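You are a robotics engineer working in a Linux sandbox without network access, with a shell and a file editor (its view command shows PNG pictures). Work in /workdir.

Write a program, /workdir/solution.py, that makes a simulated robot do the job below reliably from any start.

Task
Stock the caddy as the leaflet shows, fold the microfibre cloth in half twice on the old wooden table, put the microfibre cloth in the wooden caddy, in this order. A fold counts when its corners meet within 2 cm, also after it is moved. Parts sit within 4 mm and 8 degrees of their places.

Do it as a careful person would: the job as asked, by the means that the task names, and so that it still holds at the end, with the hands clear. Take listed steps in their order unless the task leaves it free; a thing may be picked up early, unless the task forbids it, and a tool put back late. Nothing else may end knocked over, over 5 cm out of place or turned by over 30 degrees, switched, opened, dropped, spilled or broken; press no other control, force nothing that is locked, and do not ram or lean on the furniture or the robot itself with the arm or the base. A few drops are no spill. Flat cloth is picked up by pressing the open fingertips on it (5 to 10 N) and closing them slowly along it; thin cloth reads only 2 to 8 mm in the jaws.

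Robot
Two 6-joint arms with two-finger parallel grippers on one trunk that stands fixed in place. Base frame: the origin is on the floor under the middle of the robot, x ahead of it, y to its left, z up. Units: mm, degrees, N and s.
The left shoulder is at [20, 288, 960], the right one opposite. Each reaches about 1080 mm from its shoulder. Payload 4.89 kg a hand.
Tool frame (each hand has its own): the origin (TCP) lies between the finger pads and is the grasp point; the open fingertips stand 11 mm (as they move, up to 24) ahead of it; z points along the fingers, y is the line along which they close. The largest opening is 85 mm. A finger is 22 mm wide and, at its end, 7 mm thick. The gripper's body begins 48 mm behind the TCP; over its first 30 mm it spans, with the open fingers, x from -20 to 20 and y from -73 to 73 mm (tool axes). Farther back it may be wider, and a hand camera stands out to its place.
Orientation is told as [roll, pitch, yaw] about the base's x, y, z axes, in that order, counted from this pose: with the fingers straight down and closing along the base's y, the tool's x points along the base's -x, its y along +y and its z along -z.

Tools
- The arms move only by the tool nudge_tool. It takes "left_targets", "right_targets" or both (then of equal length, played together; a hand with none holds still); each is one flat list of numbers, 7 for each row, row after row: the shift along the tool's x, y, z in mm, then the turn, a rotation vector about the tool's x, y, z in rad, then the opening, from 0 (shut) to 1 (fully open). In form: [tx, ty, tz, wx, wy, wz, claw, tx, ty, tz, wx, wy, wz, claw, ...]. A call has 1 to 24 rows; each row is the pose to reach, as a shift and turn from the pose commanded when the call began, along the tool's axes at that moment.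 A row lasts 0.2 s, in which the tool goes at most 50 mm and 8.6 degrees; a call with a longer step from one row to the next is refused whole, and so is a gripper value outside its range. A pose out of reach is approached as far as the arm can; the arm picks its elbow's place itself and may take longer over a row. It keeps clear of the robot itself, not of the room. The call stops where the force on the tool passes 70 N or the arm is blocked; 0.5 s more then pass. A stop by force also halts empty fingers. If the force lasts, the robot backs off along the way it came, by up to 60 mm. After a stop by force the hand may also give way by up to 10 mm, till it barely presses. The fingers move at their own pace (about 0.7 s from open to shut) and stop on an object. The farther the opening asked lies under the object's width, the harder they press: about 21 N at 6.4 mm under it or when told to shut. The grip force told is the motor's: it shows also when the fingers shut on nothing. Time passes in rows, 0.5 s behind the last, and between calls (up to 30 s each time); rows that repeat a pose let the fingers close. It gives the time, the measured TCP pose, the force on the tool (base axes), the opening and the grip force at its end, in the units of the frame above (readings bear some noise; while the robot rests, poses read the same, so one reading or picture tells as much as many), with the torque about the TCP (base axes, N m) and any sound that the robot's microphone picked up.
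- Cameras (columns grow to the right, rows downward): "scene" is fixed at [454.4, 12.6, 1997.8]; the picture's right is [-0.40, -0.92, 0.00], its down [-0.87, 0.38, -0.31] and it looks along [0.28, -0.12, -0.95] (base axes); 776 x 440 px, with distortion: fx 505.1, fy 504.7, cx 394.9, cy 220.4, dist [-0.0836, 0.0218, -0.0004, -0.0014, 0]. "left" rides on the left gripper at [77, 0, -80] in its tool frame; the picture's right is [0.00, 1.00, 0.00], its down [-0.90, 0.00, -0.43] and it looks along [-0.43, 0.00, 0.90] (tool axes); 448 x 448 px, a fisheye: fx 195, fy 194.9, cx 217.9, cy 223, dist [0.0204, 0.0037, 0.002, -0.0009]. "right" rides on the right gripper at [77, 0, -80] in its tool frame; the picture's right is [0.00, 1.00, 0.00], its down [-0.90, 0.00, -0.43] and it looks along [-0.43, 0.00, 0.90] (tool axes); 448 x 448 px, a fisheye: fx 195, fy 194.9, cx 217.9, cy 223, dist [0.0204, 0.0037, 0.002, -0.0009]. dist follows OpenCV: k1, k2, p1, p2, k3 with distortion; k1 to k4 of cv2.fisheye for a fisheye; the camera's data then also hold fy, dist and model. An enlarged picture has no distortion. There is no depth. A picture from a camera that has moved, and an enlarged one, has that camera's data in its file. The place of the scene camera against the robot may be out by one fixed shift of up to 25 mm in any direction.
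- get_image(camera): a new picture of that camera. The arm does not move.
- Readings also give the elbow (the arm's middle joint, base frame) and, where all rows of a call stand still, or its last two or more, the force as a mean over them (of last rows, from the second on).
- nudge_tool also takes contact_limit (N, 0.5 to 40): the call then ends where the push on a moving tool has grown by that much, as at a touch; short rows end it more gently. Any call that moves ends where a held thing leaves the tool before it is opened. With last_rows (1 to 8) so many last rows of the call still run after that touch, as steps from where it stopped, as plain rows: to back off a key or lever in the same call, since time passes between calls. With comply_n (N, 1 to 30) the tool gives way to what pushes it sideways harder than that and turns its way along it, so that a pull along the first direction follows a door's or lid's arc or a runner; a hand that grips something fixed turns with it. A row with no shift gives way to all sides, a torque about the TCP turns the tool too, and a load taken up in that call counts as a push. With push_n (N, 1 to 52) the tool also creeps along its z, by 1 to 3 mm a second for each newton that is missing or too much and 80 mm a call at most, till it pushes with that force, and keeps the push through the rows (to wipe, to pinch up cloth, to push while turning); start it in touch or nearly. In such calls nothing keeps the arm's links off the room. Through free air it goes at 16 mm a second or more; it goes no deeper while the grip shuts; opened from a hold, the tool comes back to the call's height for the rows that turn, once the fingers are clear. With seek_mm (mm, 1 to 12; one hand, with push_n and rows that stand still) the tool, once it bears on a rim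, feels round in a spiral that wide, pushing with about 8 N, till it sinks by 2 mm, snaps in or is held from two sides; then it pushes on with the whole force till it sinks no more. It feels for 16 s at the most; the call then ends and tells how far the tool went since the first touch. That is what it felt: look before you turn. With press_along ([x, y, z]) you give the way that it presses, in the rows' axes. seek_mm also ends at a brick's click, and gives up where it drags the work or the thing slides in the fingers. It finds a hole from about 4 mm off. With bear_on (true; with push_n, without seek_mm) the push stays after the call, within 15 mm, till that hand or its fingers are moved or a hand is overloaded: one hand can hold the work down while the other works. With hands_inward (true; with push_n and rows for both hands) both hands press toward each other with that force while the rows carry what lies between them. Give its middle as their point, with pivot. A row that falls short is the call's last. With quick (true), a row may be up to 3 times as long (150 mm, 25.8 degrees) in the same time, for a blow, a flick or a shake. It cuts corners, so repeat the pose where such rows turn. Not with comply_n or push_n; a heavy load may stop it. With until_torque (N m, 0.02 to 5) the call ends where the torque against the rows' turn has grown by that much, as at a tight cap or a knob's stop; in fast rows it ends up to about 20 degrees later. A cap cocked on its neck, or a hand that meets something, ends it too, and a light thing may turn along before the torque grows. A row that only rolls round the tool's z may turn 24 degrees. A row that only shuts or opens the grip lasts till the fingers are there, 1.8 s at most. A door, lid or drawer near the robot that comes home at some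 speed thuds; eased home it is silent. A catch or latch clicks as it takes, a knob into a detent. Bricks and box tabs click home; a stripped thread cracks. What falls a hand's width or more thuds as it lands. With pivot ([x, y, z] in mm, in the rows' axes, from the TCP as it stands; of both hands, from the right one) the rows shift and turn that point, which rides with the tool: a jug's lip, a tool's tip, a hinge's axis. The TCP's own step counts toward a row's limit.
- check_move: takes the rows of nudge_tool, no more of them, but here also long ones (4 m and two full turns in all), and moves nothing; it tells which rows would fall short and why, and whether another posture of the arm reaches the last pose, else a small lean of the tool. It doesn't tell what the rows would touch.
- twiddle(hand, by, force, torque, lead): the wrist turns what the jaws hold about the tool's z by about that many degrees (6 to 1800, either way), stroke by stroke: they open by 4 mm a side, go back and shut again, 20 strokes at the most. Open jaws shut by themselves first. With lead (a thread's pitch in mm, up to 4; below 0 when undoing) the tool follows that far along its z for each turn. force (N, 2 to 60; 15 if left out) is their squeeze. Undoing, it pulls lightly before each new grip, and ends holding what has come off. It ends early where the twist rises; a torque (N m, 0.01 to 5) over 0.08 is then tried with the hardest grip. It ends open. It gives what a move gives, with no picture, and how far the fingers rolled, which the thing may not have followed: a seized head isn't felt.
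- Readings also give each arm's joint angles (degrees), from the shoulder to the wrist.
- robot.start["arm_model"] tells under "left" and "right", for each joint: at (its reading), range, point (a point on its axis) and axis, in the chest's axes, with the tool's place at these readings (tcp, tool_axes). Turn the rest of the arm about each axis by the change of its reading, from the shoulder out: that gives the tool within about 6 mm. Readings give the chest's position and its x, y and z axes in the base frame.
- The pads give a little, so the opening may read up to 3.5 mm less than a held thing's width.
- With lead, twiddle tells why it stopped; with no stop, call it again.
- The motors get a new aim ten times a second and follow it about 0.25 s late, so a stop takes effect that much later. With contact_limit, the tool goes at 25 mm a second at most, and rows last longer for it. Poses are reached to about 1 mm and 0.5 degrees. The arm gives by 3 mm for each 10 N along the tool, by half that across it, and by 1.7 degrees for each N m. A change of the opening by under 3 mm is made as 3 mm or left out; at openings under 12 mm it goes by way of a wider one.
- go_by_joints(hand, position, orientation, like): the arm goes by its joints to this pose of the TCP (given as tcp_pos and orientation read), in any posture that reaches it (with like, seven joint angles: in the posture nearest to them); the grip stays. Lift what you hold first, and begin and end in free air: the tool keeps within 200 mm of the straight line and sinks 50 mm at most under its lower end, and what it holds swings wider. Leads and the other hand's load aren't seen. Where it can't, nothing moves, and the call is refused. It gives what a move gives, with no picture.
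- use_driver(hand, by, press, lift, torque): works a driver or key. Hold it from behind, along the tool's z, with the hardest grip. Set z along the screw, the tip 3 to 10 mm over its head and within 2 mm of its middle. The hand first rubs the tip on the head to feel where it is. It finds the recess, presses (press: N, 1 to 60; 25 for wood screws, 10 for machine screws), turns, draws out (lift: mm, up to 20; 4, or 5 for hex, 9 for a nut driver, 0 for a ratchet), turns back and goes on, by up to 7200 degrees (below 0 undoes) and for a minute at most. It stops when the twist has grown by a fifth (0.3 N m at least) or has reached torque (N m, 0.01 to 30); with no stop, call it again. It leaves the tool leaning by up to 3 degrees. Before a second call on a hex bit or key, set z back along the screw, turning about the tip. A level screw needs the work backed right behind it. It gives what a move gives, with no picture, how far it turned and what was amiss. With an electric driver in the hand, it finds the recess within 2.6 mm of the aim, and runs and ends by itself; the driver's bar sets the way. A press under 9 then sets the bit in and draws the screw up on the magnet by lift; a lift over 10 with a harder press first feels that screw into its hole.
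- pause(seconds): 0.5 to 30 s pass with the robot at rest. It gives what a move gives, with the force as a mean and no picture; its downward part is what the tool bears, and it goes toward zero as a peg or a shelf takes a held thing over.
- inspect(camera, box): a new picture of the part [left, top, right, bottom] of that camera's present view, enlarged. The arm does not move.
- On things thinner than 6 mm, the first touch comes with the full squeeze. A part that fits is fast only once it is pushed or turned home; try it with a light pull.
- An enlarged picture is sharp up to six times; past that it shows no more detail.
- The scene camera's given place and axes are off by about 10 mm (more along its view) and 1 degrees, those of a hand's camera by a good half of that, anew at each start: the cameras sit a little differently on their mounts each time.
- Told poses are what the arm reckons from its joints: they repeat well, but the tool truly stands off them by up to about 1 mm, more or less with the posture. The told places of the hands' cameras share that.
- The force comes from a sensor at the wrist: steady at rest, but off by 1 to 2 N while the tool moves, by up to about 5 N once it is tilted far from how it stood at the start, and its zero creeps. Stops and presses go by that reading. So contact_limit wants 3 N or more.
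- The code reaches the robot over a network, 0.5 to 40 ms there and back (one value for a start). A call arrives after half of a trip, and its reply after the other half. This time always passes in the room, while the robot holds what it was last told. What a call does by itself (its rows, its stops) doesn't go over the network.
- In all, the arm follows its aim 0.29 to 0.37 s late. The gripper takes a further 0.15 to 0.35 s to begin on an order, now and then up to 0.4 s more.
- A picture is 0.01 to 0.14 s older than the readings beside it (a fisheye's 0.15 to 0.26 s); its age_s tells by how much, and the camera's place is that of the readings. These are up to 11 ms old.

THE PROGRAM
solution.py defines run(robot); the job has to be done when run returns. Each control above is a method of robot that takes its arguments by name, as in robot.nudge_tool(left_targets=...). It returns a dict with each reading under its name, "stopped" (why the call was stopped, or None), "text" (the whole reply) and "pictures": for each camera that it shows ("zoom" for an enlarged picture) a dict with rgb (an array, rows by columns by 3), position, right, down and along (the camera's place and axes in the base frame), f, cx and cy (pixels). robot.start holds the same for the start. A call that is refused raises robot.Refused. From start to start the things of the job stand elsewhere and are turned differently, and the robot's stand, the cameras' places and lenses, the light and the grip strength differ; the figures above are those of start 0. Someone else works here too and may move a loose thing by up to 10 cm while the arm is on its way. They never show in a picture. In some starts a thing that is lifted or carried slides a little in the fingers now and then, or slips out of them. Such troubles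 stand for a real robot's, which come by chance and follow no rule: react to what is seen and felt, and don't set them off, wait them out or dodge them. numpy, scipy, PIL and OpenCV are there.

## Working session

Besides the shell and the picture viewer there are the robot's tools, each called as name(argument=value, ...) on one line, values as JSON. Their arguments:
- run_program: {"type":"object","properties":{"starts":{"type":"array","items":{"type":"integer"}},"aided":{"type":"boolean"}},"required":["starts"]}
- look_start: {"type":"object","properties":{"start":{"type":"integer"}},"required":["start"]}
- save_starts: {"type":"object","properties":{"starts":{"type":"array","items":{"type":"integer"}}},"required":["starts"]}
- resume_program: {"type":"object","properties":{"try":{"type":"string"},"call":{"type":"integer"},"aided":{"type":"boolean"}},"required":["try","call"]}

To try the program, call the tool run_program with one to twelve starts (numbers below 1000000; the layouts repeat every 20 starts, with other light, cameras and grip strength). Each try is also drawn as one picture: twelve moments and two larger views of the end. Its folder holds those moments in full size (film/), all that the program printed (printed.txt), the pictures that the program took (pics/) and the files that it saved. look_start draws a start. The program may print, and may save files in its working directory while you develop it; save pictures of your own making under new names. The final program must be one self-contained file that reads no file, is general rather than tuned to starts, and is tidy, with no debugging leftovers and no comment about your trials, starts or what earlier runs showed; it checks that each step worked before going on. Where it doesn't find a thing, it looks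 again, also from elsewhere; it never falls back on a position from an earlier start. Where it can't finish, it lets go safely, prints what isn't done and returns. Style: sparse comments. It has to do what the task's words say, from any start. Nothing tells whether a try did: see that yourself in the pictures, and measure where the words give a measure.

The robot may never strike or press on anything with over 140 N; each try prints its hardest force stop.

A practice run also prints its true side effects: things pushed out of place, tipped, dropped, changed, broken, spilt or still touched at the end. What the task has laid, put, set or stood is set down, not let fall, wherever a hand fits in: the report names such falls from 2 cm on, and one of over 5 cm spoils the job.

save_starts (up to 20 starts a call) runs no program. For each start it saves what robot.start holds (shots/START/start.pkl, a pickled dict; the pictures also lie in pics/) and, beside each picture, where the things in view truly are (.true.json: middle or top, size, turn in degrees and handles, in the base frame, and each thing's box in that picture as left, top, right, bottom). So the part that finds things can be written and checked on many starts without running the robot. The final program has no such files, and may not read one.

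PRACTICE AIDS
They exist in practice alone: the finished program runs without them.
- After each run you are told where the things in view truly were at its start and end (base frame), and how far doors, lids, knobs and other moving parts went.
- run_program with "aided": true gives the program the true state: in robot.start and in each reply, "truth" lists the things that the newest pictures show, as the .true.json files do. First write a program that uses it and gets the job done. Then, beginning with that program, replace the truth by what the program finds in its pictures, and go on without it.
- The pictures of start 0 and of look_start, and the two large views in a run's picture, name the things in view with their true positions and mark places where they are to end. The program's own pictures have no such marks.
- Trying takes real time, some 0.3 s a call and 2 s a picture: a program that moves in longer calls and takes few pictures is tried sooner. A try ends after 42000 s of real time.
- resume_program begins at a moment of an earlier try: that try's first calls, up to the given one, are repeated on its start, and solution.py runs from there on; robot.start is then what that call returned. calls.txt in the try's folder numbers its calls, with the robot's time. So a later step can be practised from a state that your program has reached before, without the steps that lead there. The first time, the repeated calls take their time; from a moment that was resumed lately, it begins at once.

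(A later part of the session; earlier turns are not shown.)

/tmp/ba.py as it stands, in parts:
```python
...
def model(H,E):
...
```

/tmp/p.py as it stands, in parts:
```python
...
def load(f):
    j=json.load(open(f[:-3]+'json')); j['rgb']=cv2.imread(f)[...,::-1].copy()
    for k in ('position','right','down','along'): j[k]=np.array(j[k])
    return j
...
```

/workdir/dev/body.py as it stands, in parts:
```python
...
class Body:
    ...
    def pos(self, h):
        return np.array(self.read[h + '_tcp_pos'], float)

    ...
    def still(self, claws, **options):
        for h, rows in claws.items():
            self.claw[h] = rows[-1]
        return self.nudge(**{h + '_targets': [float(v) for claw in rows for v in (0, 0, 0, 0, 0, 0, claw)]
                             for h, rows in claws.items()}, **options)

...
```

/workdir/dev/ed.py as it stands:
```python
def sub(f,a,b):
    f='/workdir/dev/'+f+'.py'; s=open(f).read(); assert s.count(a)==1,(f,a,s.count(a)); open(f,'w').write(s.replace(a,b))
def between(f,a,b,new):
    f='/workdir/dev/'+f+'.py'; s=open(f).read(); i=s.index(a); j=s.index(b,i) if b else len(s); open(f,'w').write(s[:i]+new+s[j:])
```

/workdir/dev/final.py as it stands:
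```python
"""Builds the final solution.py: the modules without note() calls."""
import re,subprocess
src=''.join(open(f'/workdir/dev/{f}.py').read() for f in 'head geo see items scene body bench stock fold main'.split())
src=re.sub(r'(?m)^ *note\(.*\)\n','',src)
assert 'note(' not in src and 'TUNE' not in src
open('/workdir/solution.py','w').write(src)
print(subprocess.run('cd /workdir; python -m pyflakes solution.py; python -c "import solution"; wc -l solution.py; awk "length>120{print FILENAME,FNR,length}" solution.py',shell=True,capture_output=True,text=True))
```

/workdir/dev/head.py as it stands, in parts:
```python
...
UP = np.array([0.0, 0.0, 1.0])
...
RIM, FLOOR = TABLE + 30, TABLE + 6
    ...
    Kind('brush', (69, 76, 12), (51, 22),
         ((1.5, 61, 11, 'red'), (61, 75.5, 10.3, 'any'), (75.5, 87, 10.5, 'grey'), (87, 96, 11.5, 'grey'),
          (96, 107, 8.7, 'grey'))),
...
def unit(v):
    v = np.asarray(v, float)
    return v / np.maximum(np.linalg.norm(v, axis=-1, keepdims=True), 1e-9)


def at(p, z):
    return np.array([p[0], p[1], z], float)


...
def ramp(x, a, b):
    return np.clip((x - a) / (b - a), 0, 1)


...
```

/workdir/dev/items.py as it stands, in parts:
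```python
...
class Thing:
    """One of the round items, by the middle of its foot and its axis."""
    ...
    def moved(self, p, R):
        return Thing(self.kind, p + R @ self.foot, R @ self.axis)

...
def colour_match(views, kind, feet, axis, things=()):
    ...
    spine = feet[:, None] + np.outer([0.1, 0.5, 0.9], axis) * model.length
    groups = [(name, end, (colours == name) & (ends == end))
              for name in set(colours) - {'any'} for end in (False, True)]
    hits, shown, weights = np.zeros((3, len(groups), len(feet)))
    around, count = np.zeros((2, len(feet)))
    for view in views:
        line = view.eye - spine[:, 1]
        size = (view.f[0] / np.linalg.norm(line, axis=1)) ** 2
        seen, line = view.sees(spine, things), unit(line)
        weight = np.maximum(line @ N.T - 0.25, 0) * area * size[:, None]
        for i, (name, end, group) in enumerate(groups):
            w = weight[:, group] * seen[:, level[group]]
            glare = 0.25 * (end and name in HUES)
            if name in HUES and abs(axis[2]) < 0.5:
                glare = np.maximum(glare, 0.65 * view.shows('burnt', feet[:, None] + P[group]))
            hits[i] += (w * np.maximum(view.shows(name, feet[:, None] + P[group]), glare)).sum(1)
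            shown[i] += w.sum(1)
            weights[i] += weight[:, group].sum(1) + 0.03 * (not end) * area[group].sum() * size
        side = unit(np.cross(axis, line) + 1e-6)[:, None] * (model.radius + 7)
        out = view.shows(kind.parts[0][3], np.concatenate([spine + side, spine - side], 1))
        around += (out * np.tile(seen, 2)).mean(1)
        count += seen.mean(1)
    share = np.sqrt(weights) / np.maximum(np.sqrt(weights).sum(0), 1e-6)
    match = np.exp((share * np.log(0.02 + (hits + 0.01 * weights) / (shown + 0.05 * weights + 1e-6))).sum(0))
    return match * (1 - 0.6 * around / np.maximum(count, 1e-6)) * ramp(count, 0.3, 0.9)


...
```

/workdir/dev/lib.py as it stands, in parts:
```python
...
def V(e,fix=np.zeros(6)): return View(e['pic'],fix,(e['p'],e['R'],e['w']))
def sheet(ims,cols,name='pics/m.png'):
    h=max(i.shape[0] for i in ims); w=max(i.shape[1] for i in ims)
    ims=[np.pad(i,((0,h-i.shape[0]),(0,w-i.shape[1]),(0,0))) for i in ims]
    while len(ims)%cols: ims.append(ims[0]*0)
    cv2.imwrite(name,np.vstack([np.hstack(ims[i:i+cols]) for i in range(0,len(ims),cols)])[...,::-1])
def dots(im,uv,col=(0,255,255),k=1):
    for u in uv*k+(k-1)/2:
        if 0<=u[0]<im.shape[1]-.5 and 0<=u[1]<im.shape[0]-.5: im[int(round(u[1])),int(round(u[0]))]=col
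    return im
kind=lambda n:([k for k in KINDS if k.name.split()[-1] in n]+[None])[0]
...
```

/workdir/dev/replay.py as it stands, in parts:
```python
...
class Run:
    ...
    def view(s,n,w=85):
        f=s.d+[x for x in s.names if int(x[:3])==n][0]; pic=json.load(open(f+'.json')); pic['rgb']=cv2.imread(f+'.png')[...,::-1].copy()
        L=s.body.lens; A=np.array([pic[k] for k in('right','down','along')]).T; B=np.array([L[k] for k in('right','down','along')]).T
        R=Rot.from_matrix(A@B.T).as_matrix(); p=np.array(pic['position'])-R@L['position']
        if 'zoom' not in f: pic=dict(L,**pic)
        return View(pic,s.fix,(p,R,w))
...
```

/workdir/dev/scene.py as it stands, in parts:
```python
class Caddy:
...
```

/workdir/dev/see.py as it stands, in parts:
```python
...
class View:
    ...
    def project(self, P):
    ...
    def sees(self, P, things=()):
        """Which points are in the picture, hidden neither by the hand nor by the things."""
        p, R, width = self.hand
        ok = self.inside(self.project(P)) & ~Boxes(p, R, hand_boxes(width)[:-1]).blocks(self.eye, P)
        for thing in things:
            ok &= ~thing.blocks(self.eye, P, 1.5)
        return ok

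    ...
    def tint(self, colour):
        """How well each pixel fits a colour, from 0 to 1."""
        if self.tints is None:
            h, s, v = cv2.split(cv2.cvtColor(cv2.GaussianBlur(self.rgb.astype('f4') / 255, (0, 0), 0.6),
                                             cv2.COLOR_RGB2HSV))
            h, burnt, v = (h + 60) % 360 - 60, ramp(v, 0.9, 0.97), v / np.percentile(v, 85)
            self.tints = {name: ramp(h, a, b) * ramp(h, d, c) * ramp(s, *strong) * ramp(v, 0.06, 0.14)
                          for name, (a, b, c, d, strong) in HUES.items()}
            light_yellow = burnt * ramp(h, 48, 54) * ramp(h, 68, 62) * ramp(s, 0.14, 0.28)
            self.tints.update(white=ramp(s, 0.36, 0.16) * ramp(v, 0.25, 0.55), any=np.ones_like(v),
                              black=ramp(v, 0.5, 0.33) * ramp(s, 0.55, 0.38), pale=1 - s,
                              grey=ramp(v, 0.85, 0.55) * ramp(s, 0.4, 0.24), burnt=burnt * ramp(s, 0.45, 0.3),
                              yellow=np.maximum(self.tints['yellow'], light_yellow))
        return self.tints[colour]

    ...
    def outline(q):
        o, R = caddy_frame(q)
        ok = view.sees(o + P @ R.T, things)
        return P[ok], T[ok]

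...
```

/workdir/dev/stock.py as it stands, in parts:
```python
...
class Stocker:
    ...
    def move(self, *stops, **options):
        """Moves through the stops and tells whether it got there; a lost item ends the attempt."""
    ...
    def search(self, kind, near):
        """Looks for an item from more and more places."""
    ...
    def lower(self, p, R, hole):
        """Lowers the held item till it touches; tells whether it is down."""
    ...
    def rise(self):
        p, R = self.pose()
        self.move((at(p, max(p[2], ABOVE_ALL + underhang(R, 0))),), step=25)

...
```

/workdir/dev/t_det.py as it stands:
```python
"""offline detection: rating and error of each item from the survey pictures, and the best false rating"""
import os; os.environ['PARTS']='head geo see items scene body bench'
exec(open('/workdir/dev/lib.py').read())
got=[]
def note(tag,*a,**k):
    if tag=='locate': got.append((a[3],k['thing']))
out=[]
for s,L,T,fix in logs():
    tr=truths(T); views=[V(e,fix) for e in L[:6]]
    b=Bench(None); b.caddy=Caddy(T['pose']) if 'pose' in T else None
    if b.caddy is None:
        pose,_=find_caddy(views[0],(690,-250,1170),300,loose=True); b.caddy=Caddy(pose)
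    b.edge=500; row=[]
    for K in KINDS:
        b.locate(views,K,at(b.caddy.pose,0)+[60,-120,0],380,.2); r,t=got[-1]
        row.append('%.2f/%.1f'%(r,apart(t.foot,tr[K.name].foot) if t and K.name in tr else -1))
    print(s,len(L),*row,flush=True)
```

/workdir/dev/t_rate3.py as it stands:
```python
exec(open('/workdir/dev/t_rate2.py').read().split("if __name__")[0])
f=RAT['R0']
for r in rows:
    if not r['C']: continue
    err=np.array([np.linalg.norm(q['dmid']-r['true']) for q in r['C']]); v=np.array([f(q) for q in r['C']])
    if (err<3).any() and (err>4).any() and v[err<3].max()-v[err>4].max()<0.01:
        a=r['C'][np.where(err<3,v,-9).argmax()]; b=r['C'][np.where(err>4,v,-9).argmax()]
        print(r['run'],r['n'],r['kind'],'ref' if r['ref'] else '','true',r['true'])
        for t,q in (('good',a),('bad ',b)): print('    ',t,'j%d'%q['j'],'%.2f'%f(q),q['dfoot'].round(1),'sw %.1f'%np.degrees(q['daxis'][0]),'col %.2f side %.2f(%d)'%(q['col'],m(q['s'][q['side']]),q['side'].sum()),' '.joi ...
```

```bash
cd /workdir && python - <<'EOF'
exec(open('dev/ed.py').read())
sub('items',"""        seen, line = view.sees(spine, things), unit(line)
""","""        line = unit(line)
        side = unit(np.cross(axis, line) + 1e-6)[:, None]
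        seen = view.sees(spine + model.radius * np.cross(side, axis), things)
""")
sub('items',"""        side = unit(np.cross(axis, line) + 1e-6)[:, None] * (model.radius + 7)
""","""        side = side * (model.radius + 7)
""")
EOF
python - <<'EOF'
import numpy as np
axis=np.array([0,0,1.]); line=np.array([.6,0,.8]); side=np.cross(axis,line); print(np.cross(side/np.linalg.norm(side),axis))
EOF
(python dev/t_det.py > /tmp/det.txt &) ; python dev/t_574.py; sleep 45; cat /tmp/det.txt
```

```text
[1. 0. 0.]
calib [  5.55   4.02 -13.12   0.01  -0.01   0.01] [ 731.85 -184.07    2.54  779.76] 0.8758503401360545
[ 744.49 -370.41  750.  ] [0. 0. 1.]
held [-0.77 -0.   64.43] [ 0.01 -0.   -1.  ]
155 p [ 744.06 -370.85  814.43] foot [ 744.05 -370.47  750.  ] change [ 0.38 -0.67 -1.44] [-0.45 -0.32 -0.  ] rating 0.81 prior 0.55
159 p [ 748.86 -298.61  864.82] foot [ 749.46 -298.21  800.39] change [0.28 0.42 0.05] [-0.26 -0.25  0.  ] rating 0.74 prior 0.69
164 p [ 761.69 -142.61  864.54] foot [ 762.36 -142.7   800.11] change [ 0.01  0.16 -0.01] [-0. -0.  0.] rating 0.85 prior 0.81
167 p [ 797.31 -104.7   865.07] foot [ 797.61 -105.12  800.64] change [ 0.07  0.1  -0.09] [-0. -0.  0.] rating 0.81 prior 0.77
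170 p [ 799.14 -106.71  875.72] foot [ 795.76 -103.13  811.48] change [ 0.2   0.1  -0.25] [-0.  0.  0.] rating 0.87 prior 0.84
0 14 0.46/0.8 0.83/1.1 0.78/0.7 0.68/1.8 0.62/0.9 0.68/0.6
1 14 0.39/2.7 0.73/1.3 0.82/1.4 0.67/1.9 0.84/2.5 0.44/2.1
2 14 0.30/0.4 0.80/0.6 0.85/1.6 0.21/8.3 0.86/1.2 0.46/1.8
3 14 0.68/2.5 0.79/3.2 0.73/2.8 0.74/2.2 0.21/291.2 0.63/3.2
4 13 0.58/1.5 0.87/1.5 0.80/1.3 0.52/0.9 0.76/0.3 0.61/1.5
5 13 0.63/0.2 0.73/0.8 0.76/2.0 0.56/1.0 0.76/1.1 0.68/1.2
6 13 0.60/2.7 0.88/2.1 0.74/2.4 0.74/1.5 0.69/2.2 0.73/1.7
7 13 0.69/2.3 0.77/2.0 0.52/2.6 0.49/1.4 0.76/2.9 0.54/1.9
8 13 0.78/3.0 0.81/1.2 0.83/0.0 0.49/1.3 0.83/0.7 0.58/2.0
9 13 0.69/1.8 0.53/1.2 0.88/0.9 0.57/0.8 0.23/6.1 0.63/2.8
```

```bash
cd /workdir && cat /tmp/det.txt && diff dev/items.py bak/items_061.py; diff dev/stock.py bak/stock_061.py; cmp solution.py bak/solution_061.py && echo same
```

```text
0 14 0.46/0.8 0.83/1.1 0.78/0.7 0.68/1.8 0.62/0.9 0.68/0.6
1 14 0.39/2.7 0.73/1.3 0.82/1.4 0.67/1.9 0.84/2.5 0.44/2.1
2 14 0.30/0.4 0.80/0.6 0.85/1.6 0.21/8.3 0.86/1.2 0.46/1.8
3 14 0.68/2.5 0.79/3.2 0.73/2.8 0.74/2.2 0.21/291.2 0.63/3.2
4 13 0.58/1.5 0.87/1.5 0.80/1.3 0.52/0.9 0.76/0.3 0.61/1.5
5 13 0.63/0.2 0.73/0.8 0.76/2.0 0.56/1.0 0.76/1.1 0.68/1.2
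6 13 0.60/2.7 0.88/2.1 0.74/2.4 0.74/1.5 0.69/2.2 0.73/1.7
7 13 0.69/2.3 0.77/2.0 0.52/2.6 0.49/1.4 0.76/2.9 0.54/1.9
8 13 0.78/3.0 0.81/1.2 0.83/0.0 0.49/1.3 0.83/0.7 0.58/2.0
9 13 0.69/1.8 0.53/1.2 0.88/0.9 0.57/0.8 0.23/6.1 0.63/2.8
14 13 0.59/2.0 0.83/0.3 0.60/1.7 0.48/3.4 0.74/3.2 0.50/0.8
19 13 0.72/2.4 0.72/1.0 0.72/1.1 0.57/0.9 0.72/0.9 0.59/2.0
119,121c119
<         line = unit(line)
<         side = unit(np.cross(axis, line) + 1e-6)[:, None]
<         seen = view.sees(spine + model.radius * np.cross(side, axis), things)
---
>         seen, line = view.sees(spine, things), unit(line)
131c129
<         side = side * (model.radius + 7)
---
>         side = unit(np.cross(axis, line) + 1e-6)[:, None] * (model.radius + 7)
same
```

```bash
cd /workdir && python - <<'EOF'
exec(open('dev/ed.py').read())
between('stock',"    def lower(self, p, R, hole):","    def rise(self):",'''    def lower(self, p, R, hole):
        """Lowers the held item till it touches; tells whether it is down."""
        body = self.body

        def short():
            return body.pos('right')[2] - p[2]

        self.move((at(p, body.pos('right')[2]), R), hold=2)
        self.move((p - 6 * UP,), contact_limit=4)
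        note('lower', short(), body.read['right_contact_force'])
        if hole and 8 < short() < 34:
            self.move((p - 2 * UP,), step=2, contact_limit=10)
            note('again', body.pos('right') - p, body.read['right_contact_force'])
        if hole and 8 < short() < 34:
            body.still({'right': [0, 0]}, push_n=8, seek_mm=5, press_along=(-UP @ R).tolist())
            note('seek', body.pos('right') - p, body.read['right_contact_force'])
        if short() < (8 if hole else 17):
            return True
        self.move((body.pos('right') + max(25, RIM - FLOOR + 25 - short()) * UP,), step=10, hold=2)
        return False

''')
EOF
grep -h -E " (lower|again|seek) " runs/0{43,48,52}_start*/notes.txt | awk '$3=="lower"||$2=="lower"' | head -3; python - <<'EOF'
import glob,re,numpy as np
v=[]
for f in glob.glob('/workdir/runs/0[45]*_start*/notes.txt'):
    L=open(f).read().splitlines()
    for i,l in enumerate(L):
        m=re.search(r' lower (-?[\d.]+)',l)
        if m:
            d=float(m.group(1)); v.append(d)
            if d>5: print(f.split('/')[-2],l[:60],'|',' | '.join(x[:60] for x in L[i+1:i+3]))
print(len(v),np.percentile(v,[0,5,50,90,95]))
EOF
```

```text
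 37    98 lower 0.00 [1.6, -0.4, 0.4]
 61   154 lower -0.40 [0.7, -0.7, 0.9]
 79   191 lower -0.10 [0.7, 0.5, 0.1]
048_start374  37    90 lower 21.90 [-1.0, -0.5, -1.2] |  38    93    TRUTH moved orange screw jar [855.0, -235.0, 80 |  38    93 again [-0.1 -0.  -0.2] [-1.0, -0.7, 1.7]
048_start374 120   260 lower 23.21 [0.6, 1.0, -0.9] | 121   262 again [ 0.5  0.  23.1] [1.0, 0.9, -0.4] | 122   279 seek [ 0.3  5.5 22.6] [-1.1, 0.2, 6.8]
048_start374 127   284 lower 21.92 [0.8, 1.2, 0.3] | 128   286 again [ 0.4  0.4 21.9] [0.9, 1.5, 0.7] | 129   303 seek [ 5.1  1.  20.8] [-1.4, 4.4, 7.5]
048_start374 134   308 lower 22.89 [0.3, 2.0, -0.2] | 135   309 again [ 0.3 -0.  22.9] [-0.4, 2.1, 0.3] | 136   326 seek [ 4.1  3.4 21.5] [-0.9, 3.5, 5.8]
048_start374 141   332 lower 24.16 [0.6, 1.7, 0.6] | 142   333 again [ 0.2  0.  24.3] [0.2, 1.7, 0.2] | 143   350 seek [ 3.3  4.6 23.5] [0.9, 1.5, 7.0]
048_start374 151   357 lower 24.23 [0.0, 1.9, -0.3] | 152   359 again [ 0.1  0.5 24.2] [0.2, 1.9, 0.9] | 153   376 seek [ 2.8  5.2 23.7] [-1.8, 2.3, 7.0]
048_start374 158   381 lower 24.57 [0.1, 2.1, -0.3] | 159   383 again [ 0.3 -0.  24.5] [0.0, 2.0, 0.3] | 160   400 seek [ 1.7  4.5 24.1] [-1.9, 3.1, 6.9]
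048_start374 168   410 lower 25.33 [1.4, -0.2, -0.1] | 169   412 again [-0.1 -0.1 25.3] [1.4, -0.1, 0.3] | 170   429 seek [-0.1 -5.6 24.7] [3.8, -0.3, 4.0]
048_start374 175   435 lower 25.03 [1.7, -0.2, -0.3] | 176   436 again [ 0.1  0.  25. ] [1.7, -0.4, -0.5] | 177   454 seek [-1.9  4.5 24. ] [0.1, 0.8, 6.5]
048_start374 182   460 lower 24.08 [1.2, 0.0, 0.2] | 183   461 again [ 0.1 -0.2 24.3] [1.7, 0.1, -0.2] | 184   478 seek [ 5.2 -3.2 23.6] [2.2, 0.8, 6.2]
048_start374 189   484 lower 25.10 [1.4, -0.3, -0.1] | 190   486 again [ 0.1 -0.  25.1] [1.1, -0.9, 0.5] | 191   503 seek [ 5.8 -0.5 24.7] [-0.4, 0.6, 6.0]
048_start374 196   509 lower 24.25 [1.4, -0.5, -0.9] | 197   510 again [-0.  -0.2 24.2] [1.2, -0.5, -0.7] | 198   528 seek [ 5.2 -0.7 23.6] [0.4, -0.1, 4.9]
048_start374 203   534 lower 24.40 [0.5, -0.3, 0.2] | 204   535 again [-0.4 -0.3 24.4] [1.5, -0.4, 0.7] | 205   552 seek [-2.5  4.4 23.1] [0.3, -0.5, 7.2]
048_start374 210   559 lower 25.45 [2.0, 0.0, -1.3] | 211   560 again [ 0.1 -0.1 25.5] [1.4, 0.2, -0.5] | 212   580    STOP stopped in row 2 (right hand): it sank and
048_start374 235   629 lower 22.77 [0.6, -1.2, -0.2] | 236   632 again [ 0.  -0.7 -0.1] [0.2, -0.3, 3.9] | 240   639 caddy 0.98 [ 733.5 -181.8    2.5  781. ] err [1.5 
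048_start367  55   140 lower 22.60 [-0.4, -0.5, -1.3] |  56   144    TRUTH moved green grease tub [870.0, -70.0, 804 |  56   144 again [ 0.  -0.1  0.1] [-0.8, -0.5, 3.1]
048_start365 139   319 lower 20.87 [0.2, -0.5, -0.6] | 140   321 again [-0.  -0.3 21.4] [0.5, 0.4, -0.1] | 141   324    STOP stopped in row 2 (right hand): it sank and
052_start402  34    88 lower 22.20 [0.2, -0.6, -1.7] |  35    91    TRUTH moved orange screw jar [748.0, -306.0, 80 |  35    91 again [-0.  -0.2 -0. ] [-0.9, -0.3, 2.7]
052_start402  96   214 lower 21.67 [1.4, 0.7, -0.2] |  97   217 again [ 0.4  0.2 -1.4] [1.3, 0.1, 1.7] |  99   221 plan 16 31.98 (0, 0)
043_start382  95   214 lower 21.40 [0.1, -0.5, -0.6] |  96   217 again [-0.2 -0.1 -0.3] [0.8, -0.5, 2.8] |  98   220 plan 16 32.00 (0, 0)
043_start381  71   170 lower 22.10 [-1.1, -0.9, -0.4] |  72   174 again [0.3 0.6 0. ] [0.3, -1.1, 3.5] |  74   178 plan 16 26.52 (0, 0)
043_start389 134   290 lower 21.60 [-0.2, 0.7, -1.1] | 135   293 again [-0.1  0.3 -0.1] [-0.8, 2.5, 2.4] | 139   300 caddy 0.97 [ 632.4 -158.6   -0.4  779.4] err [ 0.4
043_start380 143   320 lower 22.20 [0.3, -1.0, -0.6] | 144   323 again [-0.1 -0.7  0.1] [1.0, -2.2, 4.9] | 148   331 caddy 0.97 [ 730.8 -177.3   -0.6  779.9] err [ 0.8
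048_start393 131   293 lower 22.00 [1.0, -1.1, -0.4] | 132   296 again [ 0.7 -0.3 -1.4] [4.1, -1.3, 1.4] | 136   303 caddy 0.92 [ 653.3 -131.4    0.4  779.5] err [-0.7
043_start384  81   201 lower 21.90 [0.5, 0.2, -0.7] |  82   204    TRUTH moved green grease tub [809.0, -72.0, 804 |  82   204 again [0.5 0.5 0. ] [0.5, 0.0, 2.1]
043_start384 119   284 lower 21.85 [0.7, 0.1, -0.9] | 120   286 again [ 0.1 -0.1  0.2] [2.9, 1.3, 2.8] | 122   290 plan 16 31.99 (0, 0)
048_start361  34    81 lower 21.90 [-0.3, -0.1, -1.3] |  35    84    TRUTH moved orange screw jar [819.0, -102.0, 80 |  35    84 again [ 0.2  0.1 -0.4] [-0.7, 0.0, 2.2]
052_start409 134   292 lower 17.25 [-1.1, -0.6, -0.3] | 135   294 again [ 0.4 -0.4 -1.1] [1.9, -2.5, 2.3] | 139   301 caddy 0.97 [ 632.4 -156.4   -0.3  779.7] err [ 0.4
043_start388  89   200 lower 18.38 [1.3, 0.1, 0.2] |  90   203 again [ 0.5  0.7 -2.4] [1.5, -0.2, 0.6] |  92   207 plan 16 31.58 (0, 0)
043_start388 130   279 lower 13.42 [0.3, 0.1, -0.3] | 131   281 again [ 0.  -0.  -1.7] [0.2, -0.2, 0.3] | 135   288 caddy 0.97 [687.4 -43.4  -0.5 779.3] err [ 0.4 -0.
052_start401  34    85 lower 22.66 [0.2, 0.3, -2.1] |  35    88    TRUTH moved orange screw jar [816.0, -103.0, 80 |  35    88 again [-0.6  0.3  0.5] [-0.6, -0.5, 3.5]
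052_start401  71   155 lower 23.30 [0.1, 0.9, -1.4] |  72   158    TRUTH moved green grease tub [820.0, 12.0, 805. |  72   158 again [-0.7  0.4 -0.1] [2.1, 2.1, 2.9]
052_start401 123   261 lower 21.90 [0.2, 1.1, -0.3] | 124   264 again [-0.1 -0.6  0.2] [2.7, 1.4, 2.6] | 126   268 plan 16 29.05 (0, 12)
052_start408  51   122 lower 22.10 [-0.1, 1.2, -0.6] |  52   125    TRUTH moved green grease tub [811.0, 14.0, 804. |  52   125 again [ 0.1 -0.1 -0.3] [-1.6, -0.1, 4.2]
048_start387  55   129 lower 22.50 [0.3, -0.9, 0.2] |  56   132    TRUTH moved green grease tub [869.0, -69.0, 804 |  56   132 again [-0.1  0.2  0.2] [-0.1, -1.1, 3.7]
043_start387  55   134 lower 22.60 [0.1, -0.6, -0.3] |  56   137    TRUTH moved green grease tub [869.0, -69.0, 805 |  56   137 again [-0.1 -0.1  0.2] [-0.1, -1.5, 3.5]
043_start387  74   170 lower 22.30 [0.6, -0.2, -1.5] |  75   173 again [-0.2 -0.3  0. ] [0.2, 0.1, 3.2] |  77   176 plan 16 19.20 (0, 24)
052_start404  36    90 lower 22.60 [0.4, 0.9, -2.1] |  37    93    TRUTH moved orange screw jar [813.0, -188.0, 80 |  37    93 again [ 0.4 -0.1  0. ] [0.1, 1.0, 3.5]
052_start404  58   139 lower 22.84 [0.6, 0.4, -0.5] |  59   142    TRUTH moved green grease tub [810.0, -73.0, 805 |  59   142 again [-0.2 -0.   0.3] [0.4, 2.1, 2.8]
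052_start404  95   220 lower 21.60 [0.1, -0.4, -1.1] |  96   223 again [0.3 0.4 0. ] [-1.1, 1.0, 3.1] |  98   226 plan 16 31.99 (0, 0)
228 [-3.16  -0.426  0.    22.13  23.098]
```

```bash
cd /workdir && (python dev/t_rate.py 0 > /tmp/r0.txt 2>&1 &) ; timeout 570 python dev/t_rate.py 1 > /tmp/r1.txt 2>&1; tail -2 /tmp/r0.txt /tmp/r1.txt
```

```text
tail: option used in invalid context -- 2
```

```bash
cd /workdir && sleep 20; cat /tmp/r0.txt /tmp/r1.txt | tail -n 12; pgrep -fa t_rate; ls -la dev/cand_*; python dev/t_rate2.py | head -8; python dev/t_rate3.py | cut -c1-200 | head -40
```

```text
calib [  5.55   4.02 -13.12   0.01  -0.01   0.01] [ 731.85 -184.07    2.54  779.76] 0.8758503401360545
-rw-r--r-- 1 agent agent 13808927 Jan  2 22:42 dev/cand_0.pkl
-rw-r--r-- 1 agent agent 13344100 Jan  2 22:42 dev/cand_1.pkl
-rw-r--r-- 1 agent agent 13819059 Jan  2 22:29 dev/cand_old_0.pkl
-rw-r--r-- 1 agent agent 13349302 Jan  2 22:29 dev/cand_old_1.pkl
807 5
R0
  brush        still n=144 [-0.34 -0.04 -0.03 -0.02 -0.02 -0.01] | slid [-0.03  0.25  0.32  0.56]
  cleaner can  still n= 38 [0.09 0.14 0.14 0.15 0.15 0.16] | slid [0.07 0.35]
  grease tub   still n=  9 [0.09 0.16 0.18 0.18 0.21 0.23] | slid [0.3  0.32 0.4 ]
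  oil bottle   still n= 56 [-0.06 -0.05 -0.04 -0.04 -0.    0.02] | slid [-0.01  0.06  0.33  0.39]
  screw jar    still n=  1 [0.3] | slid [0.11 0.19 0.25 0.27 0.3  0.33 0.33]
  torch        still n= 93 [-0.12 -0.1  -0.01  0.01  0.02  0.03] | slid [-0.01  0.06  0.16  0.19  0.24]
807 5
043_start382 83 oil bottle ref true [0. 0. 0.]
     good j0 0.73 [-1.6 -0.1  0.4] sw -0.7 col 0.86 side 0.81(52) 0.97(23) 0.57(27) 0.80(10) 0.82(6) 1.00(6)
     bad  j3 0.73 [-1.8 -0.   1.6] sw -2.1 col 0.86 side 0.79(53) 0.98(24) 0.77(27) 0.77(10) 0.78(6) 1.00(6)
048_start361 120 brush ref true [0. 0. 0.]
     good j4 0.73 [-1.1  0.3  1.3] sw -1.2 col 0.87 side 0.79(55) 1.00(19) 0.81(20) 1.00(16) 0.63(6) 0.38(8)
     bad  j2 0.75 [-1.8  0.3  2.6] sw -1.4 col 0.95 side 0.76(56) 1.00(19) 0.85(21) 0.99(16) 0.80(6) 0.15(8)
048_start374 97 oil bottle  true [ 0.05 -0.29 20.5 ]
     good j1 0.62 [-3.2 -1.3 20.9] sw 2.5 col 0.80 side 0.93(58) 1.00(23) 0.42(30) 0.33(6) 0.39(6) 0.52(5)
     bad  j2 0.63 [-0.9 -1.3 15.6] sw 0.0 col 0.79 side 0.83(60) 1.00(23) 0.46(29) 0.45(8) 0.42(6) 0.15(5)
048_start374 112 torch ref true [0. 0. 0.]
     good j0 0.63 [-2.6  0.1  0.3] sw -0.0 col 0.63 side 0.97(76) 1.00(21) 0.41(8) 0.63(28) 0.34(19)
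     bad  j1 0.76 [-1.9  0.  -1.8] sw -2.3 col 0.88 side 0.90(77) 1.00(22) 0.20(8) 0.77(28) 0.96(22)
048_start374 139 torch  true [10.31  0.84 13.29]
     good j1 0.64 [15.5  0.9  8.9] sw -5.7 col 0.86 side 0.90(81) 0.86(21) 0.63(11) 0.61(29) 0.86(18)
     bad  j3 0.65 [9.5 0.8 8.5] sw -1.7 col 0.86 side 0.90(79) 0.42(21) 0.67(10) 0.67(32) 0.54(16)
048_start374 226 brush  true [-3.   -0.88 18.39]
     good j2 0.43 [-5.1  1.5 19. ] sw 2.5 col 0.93 side 0.57(61) 0.19(18) 0.50(18) 0.69(17) 0.00(1) 0.75(4) 0.35(17)
     bad  j0 0.46 [0.1 3.  1.8] sw 0.2 col 0.58 side 0.73(48) 0.67(18) 0.79(18) 0.29(16) 0.46(5) 0.33(10)
048_start387 109 torch  true [ 0.19 -0.01 -0.45]
     good j2 0.76 [ 0.9 -0.  -3.4] sw -1.2 col 0.83 side 0.91(76) 1.00(21) 0.20(9) 0.81(39) 0.97(11)
     bad  j5 0.75 [ 0.6 -0.1 -4.5] sw 0.3 col 0.83 side 0.94(76) 1.00(21) 0.88(9) 0.52(44) 0.92(10)
048_start390 124 brush  true [1.45 0.7  0.3 ]
     good j1 0.78 [-0.7  0.9  1. ] sw -0.1 col 0.83 side 0.77(48) 1.00(19) 0.84(19) 0.97(16) 0.78(5) 0.65(1)
     bad  j4 0.81 [-1.4  1.   3.2] sw -0.9 col 0.92 side 0.86(47) 1.00(19) 0.82(19) 0.96(16) 0.71(5) 0.00(2)
048_start392 103 torch  true [ 0.07 -0.19 -0.12]
     good j3 0.66 [ 0.9  0.  -2.3] sw -1.8 col 0.82 side 0.83(78) 0.86(21) 0.11(9) 0.77(37) 0.67(14)
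     bad  j1 0.66 [-0.3 -0.1 -4.3] sw 0.0 col 0.85 side 0.91(76) 0.60(21) 0.14(9) 0.67(38) 0.40(13)
052_start410 83 oil bottle ref true [0. 0. 0.]
     good j0 0.29 [-2.3 -0.3  0.1] sw 0.0 col 0.50 side 0.38(54) 0.28(24) 0.46(29) 0.42(10) 0.78(6) 0.77(5)
     bad  j3 0.35 [-3.9  0.1  0.8] sw -0.7 col 0.47 side 0.42(53) 0.31(24) 0.67(29) 0.94(10) 0.82(6) 0.82(4)
043_start387 110 torch  true [0.1  0.19 0.29]
     good j0 0.71 [ 0.3  0.3 -1.6] sw 0.4 col 0.79 side 0.95(76) 0.98(22) 0.59(9) 0.54(46) 0.67(9)
     bad  j1 0.80 [ 0.5  0.3 -4.2] sw 0.0 col 0.94 side 0.94(76) 0.94(22) 0.70(9) 0.55(41) 1.00(11)
043_start387 125 brush ref true [0. 0. 0.]
     good j0 0.73 [-1.3  0.1 -1.3] sw -0.6 col 0.88 side 0.75(48) 1.00(18) 0.78(19) 0.89(16) 0.33(5) 0.59(5)
     bad  j3 0.74 [-0.6  0.1 -4. ] sw 0.5 col 0.93 side 0.71(47) 1.00(18) 0.73(19) 0.87(18) 0.24(5) 0.97(3)
048_start391 134 brush  true [0.61 0.54 0.2 ]
     good j0 0.75 [0.5 2.  0.9] sw -0.4 col 0.88 side 0.80(48) 0.93(18) 0.97(19) 0.86(15) 0.44(5) 0.38(9)
     bad  j3 0.75 [-0.9  1.9  5. ] sw -1.6 col 0.92 side 0.86(51) 0.93(19) 0.81(19) 0.81(16) 0.88(5) 0.27(9)
```

```bash
cd /workdir && python dev/t_rate3.py | cut -c1-200 | tail -n +41; python dev/final.py && python dev/lint.py; wc -l solution.py; diff solution.py bak/solution_061.py; cp solution.py bak/solution_063.py; for m in items stock; do cp dev/$m.py bak/${m}_063.py; done
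```

```text
048_start393 118 brush ref true [0. 0. 0.]
     good j5 0.74 [ 0.3 -0.4  2.2] sw -2.0 col 0.97 side 0.68(52) 0.99(18) 0.88(19) 0.87(16) 0.64(5) 0.89(6)
     bad  j2 0.73 [-0.5 -0.5  3.4] sw -2.2 col 0.97 side 0.69(51) 1.00(18) 0.86(19) 0.87(16) 0.58(5) 0.80(6)
052_start401 100 oil bottle ref true [0. 0. 0.]
     good j0 0.72 [-2.2 -0.5 -1.7] sw 0.2 col 0.87 side 0.85(50) 1.00(23) 0.59(30) 0.23(8) 0.90(6)
     bad  j2 0.76 [-1.8 -0.3 -3.7] sw -0.0 col 0.85 side 0.84(49) 0.97(23) 0.64(30) 1.00(9) 0.69(6)
052_start401 152 brush ref true [0. 0. 0.]
     good j5 0.44 [ 2.2  1.1 -0.7] sw -5.0 col 0.90 side 0.57(44) 0.27(19) 0.74(18) 0.78(14) 0.67(4) 0.00(1)
     bad  j1 0.78 [-1.4  1.5 -3.9] sw -0.0 col 0.97 side 0.72(40) 0.98(19) 0.71(17) 0.96(15) 0.39(4) 0.49(1)
052_start403 84 oil bottle ref true [0. 0. 0.]
     good j2 0.70 [-1.2 -0.7  0.2] sw 0.0 col 0.84 side 0.72(54) 0.93(24) 0.70(32) 0.90(10) 0.44(6) 1.00(2)
     bad  j1 0.76 [-1.7 -1.   2.3] sw -2.3 col 0.86 side 0.81(60) 0.97(24) 0.91(32) 0.96(10) 0.69(6)
052_start403 141 brush  true [ 0.44 -0.71  0.58]
     good j0 0.51 [ 0.4 -0.5 -0.5] sw 0.0 col 0.36 side 0.89(61) 0.90(18) 0.75(20) 0.93(17) 0.73(6) 0.54(10)
     bad  j1 0.53 [-3.5 -0.6  9.2] sw 4.9 col 0.75 side 0.92(60) 0.90(18) 0.46(18) 0.82(17) 0.64(5) 0.42(11) 0.39(18)
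052_start407 123 brush ref true [0. 0. 0.]
     good j0 0.68 [-1.2  0.3 -0.5] sw -0.4 col 0.84 side 0.68(60) 0.99(18) 0.72(20) 0.91(17) 0.44(5) 0.75(8)
     bad  j2 0.70 [-1.9  0.4  2.1] sw -1.8 col 0.97 side 0.71(65) 1.00(18) 0.73(20) 0.82(18) 0.66(6) 0.49(10) 1.00(2)
052_start409 80 oil bottle ref true [0. 0. 0.]
     good j1 0.73 [-1.  -0.2 -1. ] sw 0.0 col 0.89 side 0.75(53) 1.00(24) 0.57(28) 0.92(12) 0.67(6) 1.00(5)
     bad  j2 0.77 [-1.7 -0.3  1.2] sw -2.5 col 0.90 side 0.84(54) 1.00(24) 0.81(29) 0.82(12) 0.77(6) 1.00(5)
052_start409 129 brush  true [ 0.99 -0.9   0.41]
     good j1 0.71 [0.4 0.4 1.6] sw -0.0 col 0.80 side 0.76(52) 1.00(19) 0.80(19) 0.90(16) 0.59(5) 0.33(7)
     bad  j2 0.70 [-0.3  0.5  5. ] sw -2.0 col 0.86 side 0.79(57) 1.00(19) 0.85(20) 0.95(16) 0.67(6) 0.12(9)
CompletedProcess(args='cd /workdir; python -m pyflakes solution.py; python -c "import solution"; wc -l solution.py; awk "length>120{print FILENAME,FNR,length}" solution.py', returncode=0, stdout='1597 solution.py\n', stderr='
python3.13: No module named pyflakes\n')
unused def run
1597 solution.py
611,613c611
<         line = unit(line)
<         side = unit(np.cross(axis, line) + 1e-6)[:, None]
<         seen = view.sees(spine + model.radius * np.cross(side, axis), things)
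---
>         seen, line = view.sees(spine, things), unit(line)
623c621
<         side = side * (model.radius + 7)
---
>         side = unit(np.cross(axis, line) + 1e-6)[:, None] * (model.radius + 7)
1280,1283d1277
< 
<         def short():
<             return body.pos('right')[2] - p[2]
< 
1286c1280
<         if hole and 8 < short() < 34:
---
>         if hole and 8 < body.pos('right')[2] - p[2] < 34:
1288c1282
<         if hole and 8 < short() < 34:
---
>         if hole and 17 < body.pos('right')[2] - p[2] < 34:
1290c1284
<         if short() < (8 if hole else 17):
---
>         if body.pos('right')[2] < p[2] + 17:
1292c1286
<         self.move((body.pos('right') + max(25, RIM - FLOOR + 25 - short()) * UP,), step=10, hold=2)
---
>         self.move((body.pos('right') + 25 * UP,), step=10, hold=2)
```

```bash
cd /workdir && cat > dev/t_403.py <<'EOF'
exec(open('/workdir/dev/replay.py').read())
rows=sum((pickle.load(open(f'/workdir/dev/cand_{i}.pkl','rb')) for i in (0,1)),[])
for k in ('brush','torch','oil bottle','cleaner can'):
    c=[]
    for r in rows:
        if r['kind']==k and r['C']:
            err=np.array([np.linalg.norm(q['dmid']-r['true']) for q in r['C']])
            if (err<3).any(): q=max((q for q,e in zip(r['C'],err) if e<3),key=lambda q:q['s'].mean()); c.append((round(q['col'],2),r['run'],r['n']))
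    print(k,len(c),sorted(c)[:6])
LOG,TT=load('052_start403'); caddy=Caddy(TT['pose']); K=kind('brush')
r=[r for r in rows if r['run']=='052_start403' and r['n']==141][0]; e=[e for e in LOG if e['n']==141 and e['tag'].startswith('held')][0]
v=V(e,TT['fix']); p,R=e['p'],e['R']; ims=[]
for q in (r['C'][1],r['C'][3]):
    t=Thing(K,q['foot'],q['axis']).moved(p,R); sp=t.foot+np.outer([.1,.5,.9],t.axis)*t.length; line=unit(v.eye-t.middle); face=unit(line-(line@t.axis)*t.axis)
    print(q['foot'],q['axis'],q['col'],v.sees(sp),v.sees(sp+t.radius*face),v.project(sp+t.radius*face),v.rgb.shape)
    im=v.rgb.copy(); P,_=t.outline(v,[caddy]); dots(im,v.project(t.foot+P@t.frame.T)); ims.append(im)
ims.append((np.dstack([v.tint('grey')]*3)*255).astype('u1'))
sheet(ims,3)
EOF
python dev/t_403.py
```

```text
brush 154 [(np.float64(0.34), '052_start403', 132), (np.float64(0.37), '052_start403', 141), (np.float64(0.4), '052_start403', 129), (np.float64(0.4), '052_start403', 135), (np.float64(0.43), '052_start403', 138), (np.float64(0.49), '052_start402', 134)]
torch 132 [(np.float64(0.49), '052_start403', 108), (np.float64(0.58), '052_start403', 105), (np.float64(0.63), '048_start374', 112), (np.float64(0.66), '052_start407', 108), (np.float64(0.72), '052_start403', 114), (np.float64(0.73), '043_start399', 107)]
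oil bottle 114 [(np.float64(0.49), '052_start410', 83), (np.float64(0.51), '043_start388', 87), (np.float64(0.69), '048_start374', 94), (np.float64(0.74), '052_start402', 87), (np.float64(0.75), '043_start382', 86), (np.float64(0.75), '048_start374', 97)]
cleaner can 111 [(np.float64(0.57), '052_start403', 66), (np.float64(0.57), '052_start403', 69), (np.float64(0.71), '043_start388', 61), (np.float64(0.72), '043_start399', 76), (np.float64(0.73), '043_start399', 70), (np.float64(0.73), '048_start380', 74)]
[ 7.19 -0.09 64.6 ] [-0.01  0.01 -1.  ] 0.3677708996129805 [ True  True  True] [ True  True  True] [[214.5   51.36]
 [216.01 115.38]
 [219.21 250.51]] (448, 448, 3)
[ 3.25  0.1  73.76] [ 0.08  0.   -1.  ] 0.7451593445216736 [ True  True  True] [ True  True  True] [[214.66  47.96]
 [215.59  93.6 ]
 [217.5  186.98]] (448, 448, 3)
```

View /workdir/pics/m.png

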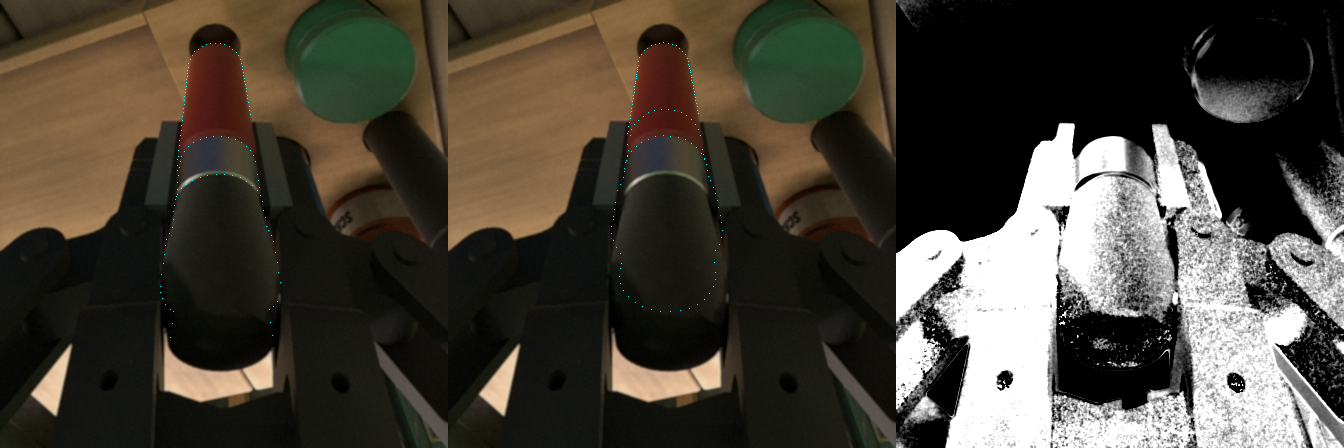

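```bash
cd /workdir && python - <<'EOF'
exec(open('dev/ed.py').read())
sub('see',"""                              grey=ramp(v, 0.85, 0.55) * ramp(s, 0.4, 0.24), burnt=burnt * ramp(s, 0.45, 0.3),
""","""                              grey=ramp(v, 0.85, 0.55) * ramp(s * ramp(v, 0, 0.3), 0.4, 0.24),
                              steel=1 - 0.8 * self.tints['red'], burnt=burnt * ramp(s, 0.45, 0.3),
""")
sub('head',"(61, 75.5, 10.3, 'any')","(61, 75.5, 10.3, 'steel')")
EOF
(python dev/t_rate.py 0 > /tmp/r0.txt 2>&1 &) ; timeout 570 python dev/t_rate.py 1 > /tmp/r1.txt 2>&1; sleep 15; while pgrep -f t_rate.py >/dev/null; do sleep 3; done; python dev/t_rate2.py | head -8; python dev/t_403.py | cut -c1-330; (python dev/t_det.py > /tmp/det.txt &) ; python dev/t_574.py; sleep 50; cat /tmp/det.txt
```

```text
807 5
R0
  brush        still n=132 [-0.34 -0.1  -0.04 -0.04 -0.02 -0.01] | slid [-0.05  0.25  0.31  0.54]
  cleaner can  still n= 38 [0.09 0.14 0.14 0.15 0.15 0.16] | slid [0.07 0.35]
  grease tub   still n=  9 [0.09 0.16 0.18 0.18 0.21 0.23] | slid [0.3  0.32 0.4 ]
  oil bottle   still n= 56 [-0.06 -0.05 -0.04 -0.04 -0.    0.02] | slid [-0.01  0.06  0.33  0.39]
  screw jar    still n=  1 [0.3] | slid [0.11 0.19 0.25 0.27 0.3  0.33 0.33]
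  torch        still n= 93 [-0.12 -0.1  -0.01  0.01  0.02  0.03] | slid [-0.01  0.06  0.16  0.19  0.24]
brush 155 [(np.float64(0.7), '052_start403', 135), (np.float64(0.74), '052_start403', 132), (np.float64(0.82), '052_start403', 129), (np.float64(0.83), '052_start403', 138), (np.float64(0.84), '043_start399', 132), (np.float64(0.84), '043_start399', 135)]
torch 132 [(np.float64(0.49), '052_start403', 108), (np.float64(0.58), '052_start403', 105), (np.float64(0.63), '048_start374', 112), (np.float64(0.66), '052_start407', 108), (np.float64(0.72), '052_start403', 114), (np.float64(0.73), '043_start399', 107)]
oil bottle 114 [(np.float64(0.49), '052_start410', 83), (np.float64(0.51), '043_start388', 87), (np.float64(0.69), '048_start374', 94), (np.float64(0.74), '052_start402', 87), (np.float64(0.75), '043_start382', 86), (np.float64(0.75), '048_start374', 97)]
cleaner can 111 [(np.float64(0.57), '052_start403', 66), (np.float64(0.57), '052_start403', 69), (np.float64(0.71), '043_start388', 61), (np.float64(0.72), '043_start399', 76), (np.float64(0.73), '043_start399', 70), (np.float64(0.73), '048_start380', 74)]
[ 7.19 -0.09 64.6 ] [-0.01  0.01 -1.  ] 0.8236199262344829 [ True  True  True] [ True  True  True] [[214.5   51.36]
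 [216.01 115.38]
 [219.21 250.51]] (448, 448, 3)
[ 6.95 -0.05 65.17] [-0.02  0.   -1.  ] 0.8704011316678707 [ True  True  True] [ True  True  True] [[214.57  51.42]
 [216.02 115.37]
 [219.07 249.56]] (448, 448, 3)
calib [  5.55   4.02 -13.12   0.01  -0.01   0.01] [ 731.85 -184.07    2.54  779.76] 0.8758503401360545
[ 744.49 -370.41  750.  ] [0. 0. 1.]
held [-0.77 -0.   64.43] [ 0.01 -0.   -1.  ]
155 p [ 744.06 -370.85  814.43] foot [ 744.05 -370.47  750.  ] change [ 0.33 -0.66 -1.56] [-0.34 -0.34 -0.  ] rating 0.85 prior 0.57
159 p [ 748.86 -298.61  864.82] foot [ 749.46 -298.21  800.39] change [0.31 0.41 0.23] [-0.4  -0.23  0.  ] rating 0.75 prior 0.70
164 p [ 761.69 -142.61  864.54] foot [ 762.36 -142.7   800.11] change [ 0.12  0.16 -0.16] [-0. -0.  0.] rating 0.89 prior 0.84
167 p [ 797.31 -104.7   865.07] foot [ 797.61 -105.12  800.64] change [ 0.18  0.11 -0.23] [-0.  0.  0.] rating 0.81 prior 0.78
170 p [ 799.14 -106.71  875.72] foot [ 795.76 -103.13  811.48] change [0.2  0.03 0.19] [-0.27  0.09  0.  ] rating 0.87 prior 0.83
0 14 0.46/0.8 0.83/1.1 0.78/0.7 0.68/1.8 0.62/0.9 0.70/0.6
1 14 0.39/2.7 0.73/1.3 0.82/1.4 0.67/1.9 0.84/2.5 0.51/2.1
2 14 0.30/0.4 0.80/0.6 0.85/1.6 0.21/8.3 0.86/1.2 0.48/2.1
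3 14 0.68/2.5 0.79/3.2 0.73/2.8 0.74/2.2 0.21/291.2 0.66/3.2
4 13 0.58/1.5 0.87/1.5 0.80/1.3 0.52/0.9 0.76/0.3 0.63/1.5
5 13 0.63/0.2 0.73/0.8 0.76/2.0 0.56/1.0 0.76/1.1 0.69/1.2
6 13 0.60/2.7 0.88/2.1 0.74/2.4 0.74/1.5 0.69/2.2 0.73/1.7
7 13 0.69/2.3 0.77/2.0 0.52/2.6 0.49/1.4 0.76/2.9 0.55/1.9
8 13 0.78/3.0 0.81/1.2 0.83/0.0 0.49/1.3 0.83/0.7 0.59/2.0
9 13 0.69/1.8 0.53/1.2 0.88/0.9 0.57/0.8 0.23/6.1 0.63/2.8
14 13 0.59/2.0 0.83/0.3 0.60/1.7 0.48/3.4 0.74/3.2 0.50/0.8
```

```bash
cd /workdir && python dev/t_rate3.py | grep -A2 brush | cut -c1-150; python dev/final.py >/dev/null && python dev/lint.py; awk 'length>120' solution.py; cp solution.py bak/solution_063.py; for m in items stock see head; do cp dev/$m.py bak/${m}_063.py; done
```

```text
048_start361 127 brush  true [ 0.71  0.13 -0.4 ]
     good j0 0.75 [ 0.5  0.5 -0.1] sw 0.1 col 0.92 side 0.66(50) 1.00(19) 0.79(19) 0.94(16) 0.71(5) 0.74(6)
     bad  j3 0.75 [-0.5  0.6  3. ] sw -1.3 col 0.97 side 0.71(50) 1.00(19) 0.84(19) 0.93(15) 0.75(5) 0.00(5)
--
048_start374 226 brush  true [-3.   -0.88 18.39]
     good j2 0.43 [-5.1  1.5 19. ] sw 2.5 col 0.95 side 0.57(61) 0.19(18) 0.50(18) 0.69(17) 0.00(1) 0.75(4) 0.35(17)
     bad  j0 0.48 [0.1 3.  1.8] sw 0.2 col 0.63 side 0.73(48) 0.67(18) 0.79(18) 0.29(16) 0.46(5) 0.33(10)
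--
048_start365 137 brush  true [-0.37  1.26 -0.2 ]
     good j0 0.75 [ 0.9  1.6 -0.3] sw 0.0 col 0.90 side 0.73(43) 0.95(19) 0.78(18) 0.94(15) 0.39(4) 0.71(5)
     bad  j3 0.77 [-0.5  1.9  4.2] sw -1.6 col 0.97 side 0.77(46) 0.93(19) 0.80(18) 0.96(15) 0.65(4) 0.62(5)
048_start391 131 brush  true [0.91 0.37 0.1 ]
     good j2 0.71 [-0.4  1.7  1.4] sw -0.4 col 0.90 side 0.72(58) 1.00(18) 0.73(20) 0.95(17) 0.63(6) 0.45(12)
     bad  j4 0.75 [-1.   1.7  3.4] sw -1.3 col 0.97 side 0.80(60) 1.00(18) 0.71(20) 0.97(17) 0.80(6) 0.26(12)
048_start391 134 brush  true [0.61 0.54 0.2 ]
     good j0 0.78 [0.5 2.  0.9] sw -0.4 col 0.95 side 0.80(48) 0.93(18) 0.97(19) 0.86(15) 0.44(5) 0.38(9)
     bad  j3 0.81 [-0.6  1.9  4.4] sw -1.8 col 0.97 side 0.87(50) 0.93(19) 0.96(19) 0.89(15) 0.93(5) 0.25(7)
048_start393 118 brush ref true [0. 0. 0.]
     good j5 0.74 [ 0.3 -0.4  2.2] sw -2.0 col 0.97 side 0.68(52) 0.99(18) 0.88(19) 0.87(16) 0.64(5) 0.89(6)
     bad  j2 0.73 [-0.5 -0.5  3.4] sw -2.2 col 0.97 side 0.69(51) 1.00(18) 0.86(19) 0.87(16) 0.58(5) 0.80(6)
048_start393 126 brush  true [0.6  1.06 0.5 ]
     good j2 0.66 [-1.7 -0.6 -0.4] sw -0.0 col 0.91 side 0.59(49) 0.99(19) 0.64(18) 0.88(16) 0.54(5) 0.02(3)
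     bad  j0 0.76 [-2.8 -0.4  1.7] sw -0.5 col 0.97 side 0.66(47) 1.00(19) 0.67(18) 0.97(15) 0.94(5) 0.77(4)
--
052_start401 152 brush ref true [0. 0. 0.]
     good j5 0.44 [ 2.2  1.1 -0.7] sw -5.0 col 0.91 side 0.57(44) 0.27(19) 0.74(18) 0.78(14) 0.67(4) 0.00(1)
     bad  j1 0.78 [-1.4  1.5 -3.9] sw -0.0 col 0.97 side 0.72(40) 0.98(19) 0.71(17) 0.96(15) 0.39(4) 0.49(1)
--
052_start407 123 brush ref true [0. 0. 0.]
     good j1 0.69 [-1.2  0.3 -0.5] sw -0.4 col 0.86 side 0.68(60) 0.99(18) 0.72(20) 0.91(17) 0.44(5) 0.75(8)
     bad  j2 0.70 [-1.9  0.4  2.1] sw -1.8 col 0.97 side 0.71(65) 1.00(18) 0.73(20) 0.82(18) 0.66(6) 0.49(10) 1.00(2)
--
052_start409 129 brush  true [ 0.99 -0.9   0.41]
     good j1 0.75 [0.4 0.4 1.6] sw -0.0 col 0.90 side 0.76(52) 1.00(19) 0.80(19) 0.90(16) 0.59(5) 0.33(7)
     bad  j2 0.74 [-0.1  0.5  4.7] sw -1.8 col 0.97 side 0.80(56) 1.00(19) 0.76(20) 0.95(16) 0.67(6) 0.14(9)
052_start414 117 brush ref true [0. 0. 0.]
     good j0 0.81 [-0.6  1.2 -1.2] sw 0.0 col 0.91 side 0.86(48) 0.95(18) 0.94(19) 0.94(16) 0.32(4) 0.44(8)
     bad  j3 0.81 [-1.3  0.9  2.4] sw -1.9 col 0.97 side 0.91(51) 1.00(19) 0.91(20) 0.73(16) 0.79(4) 0.40(8)
unused def run
```

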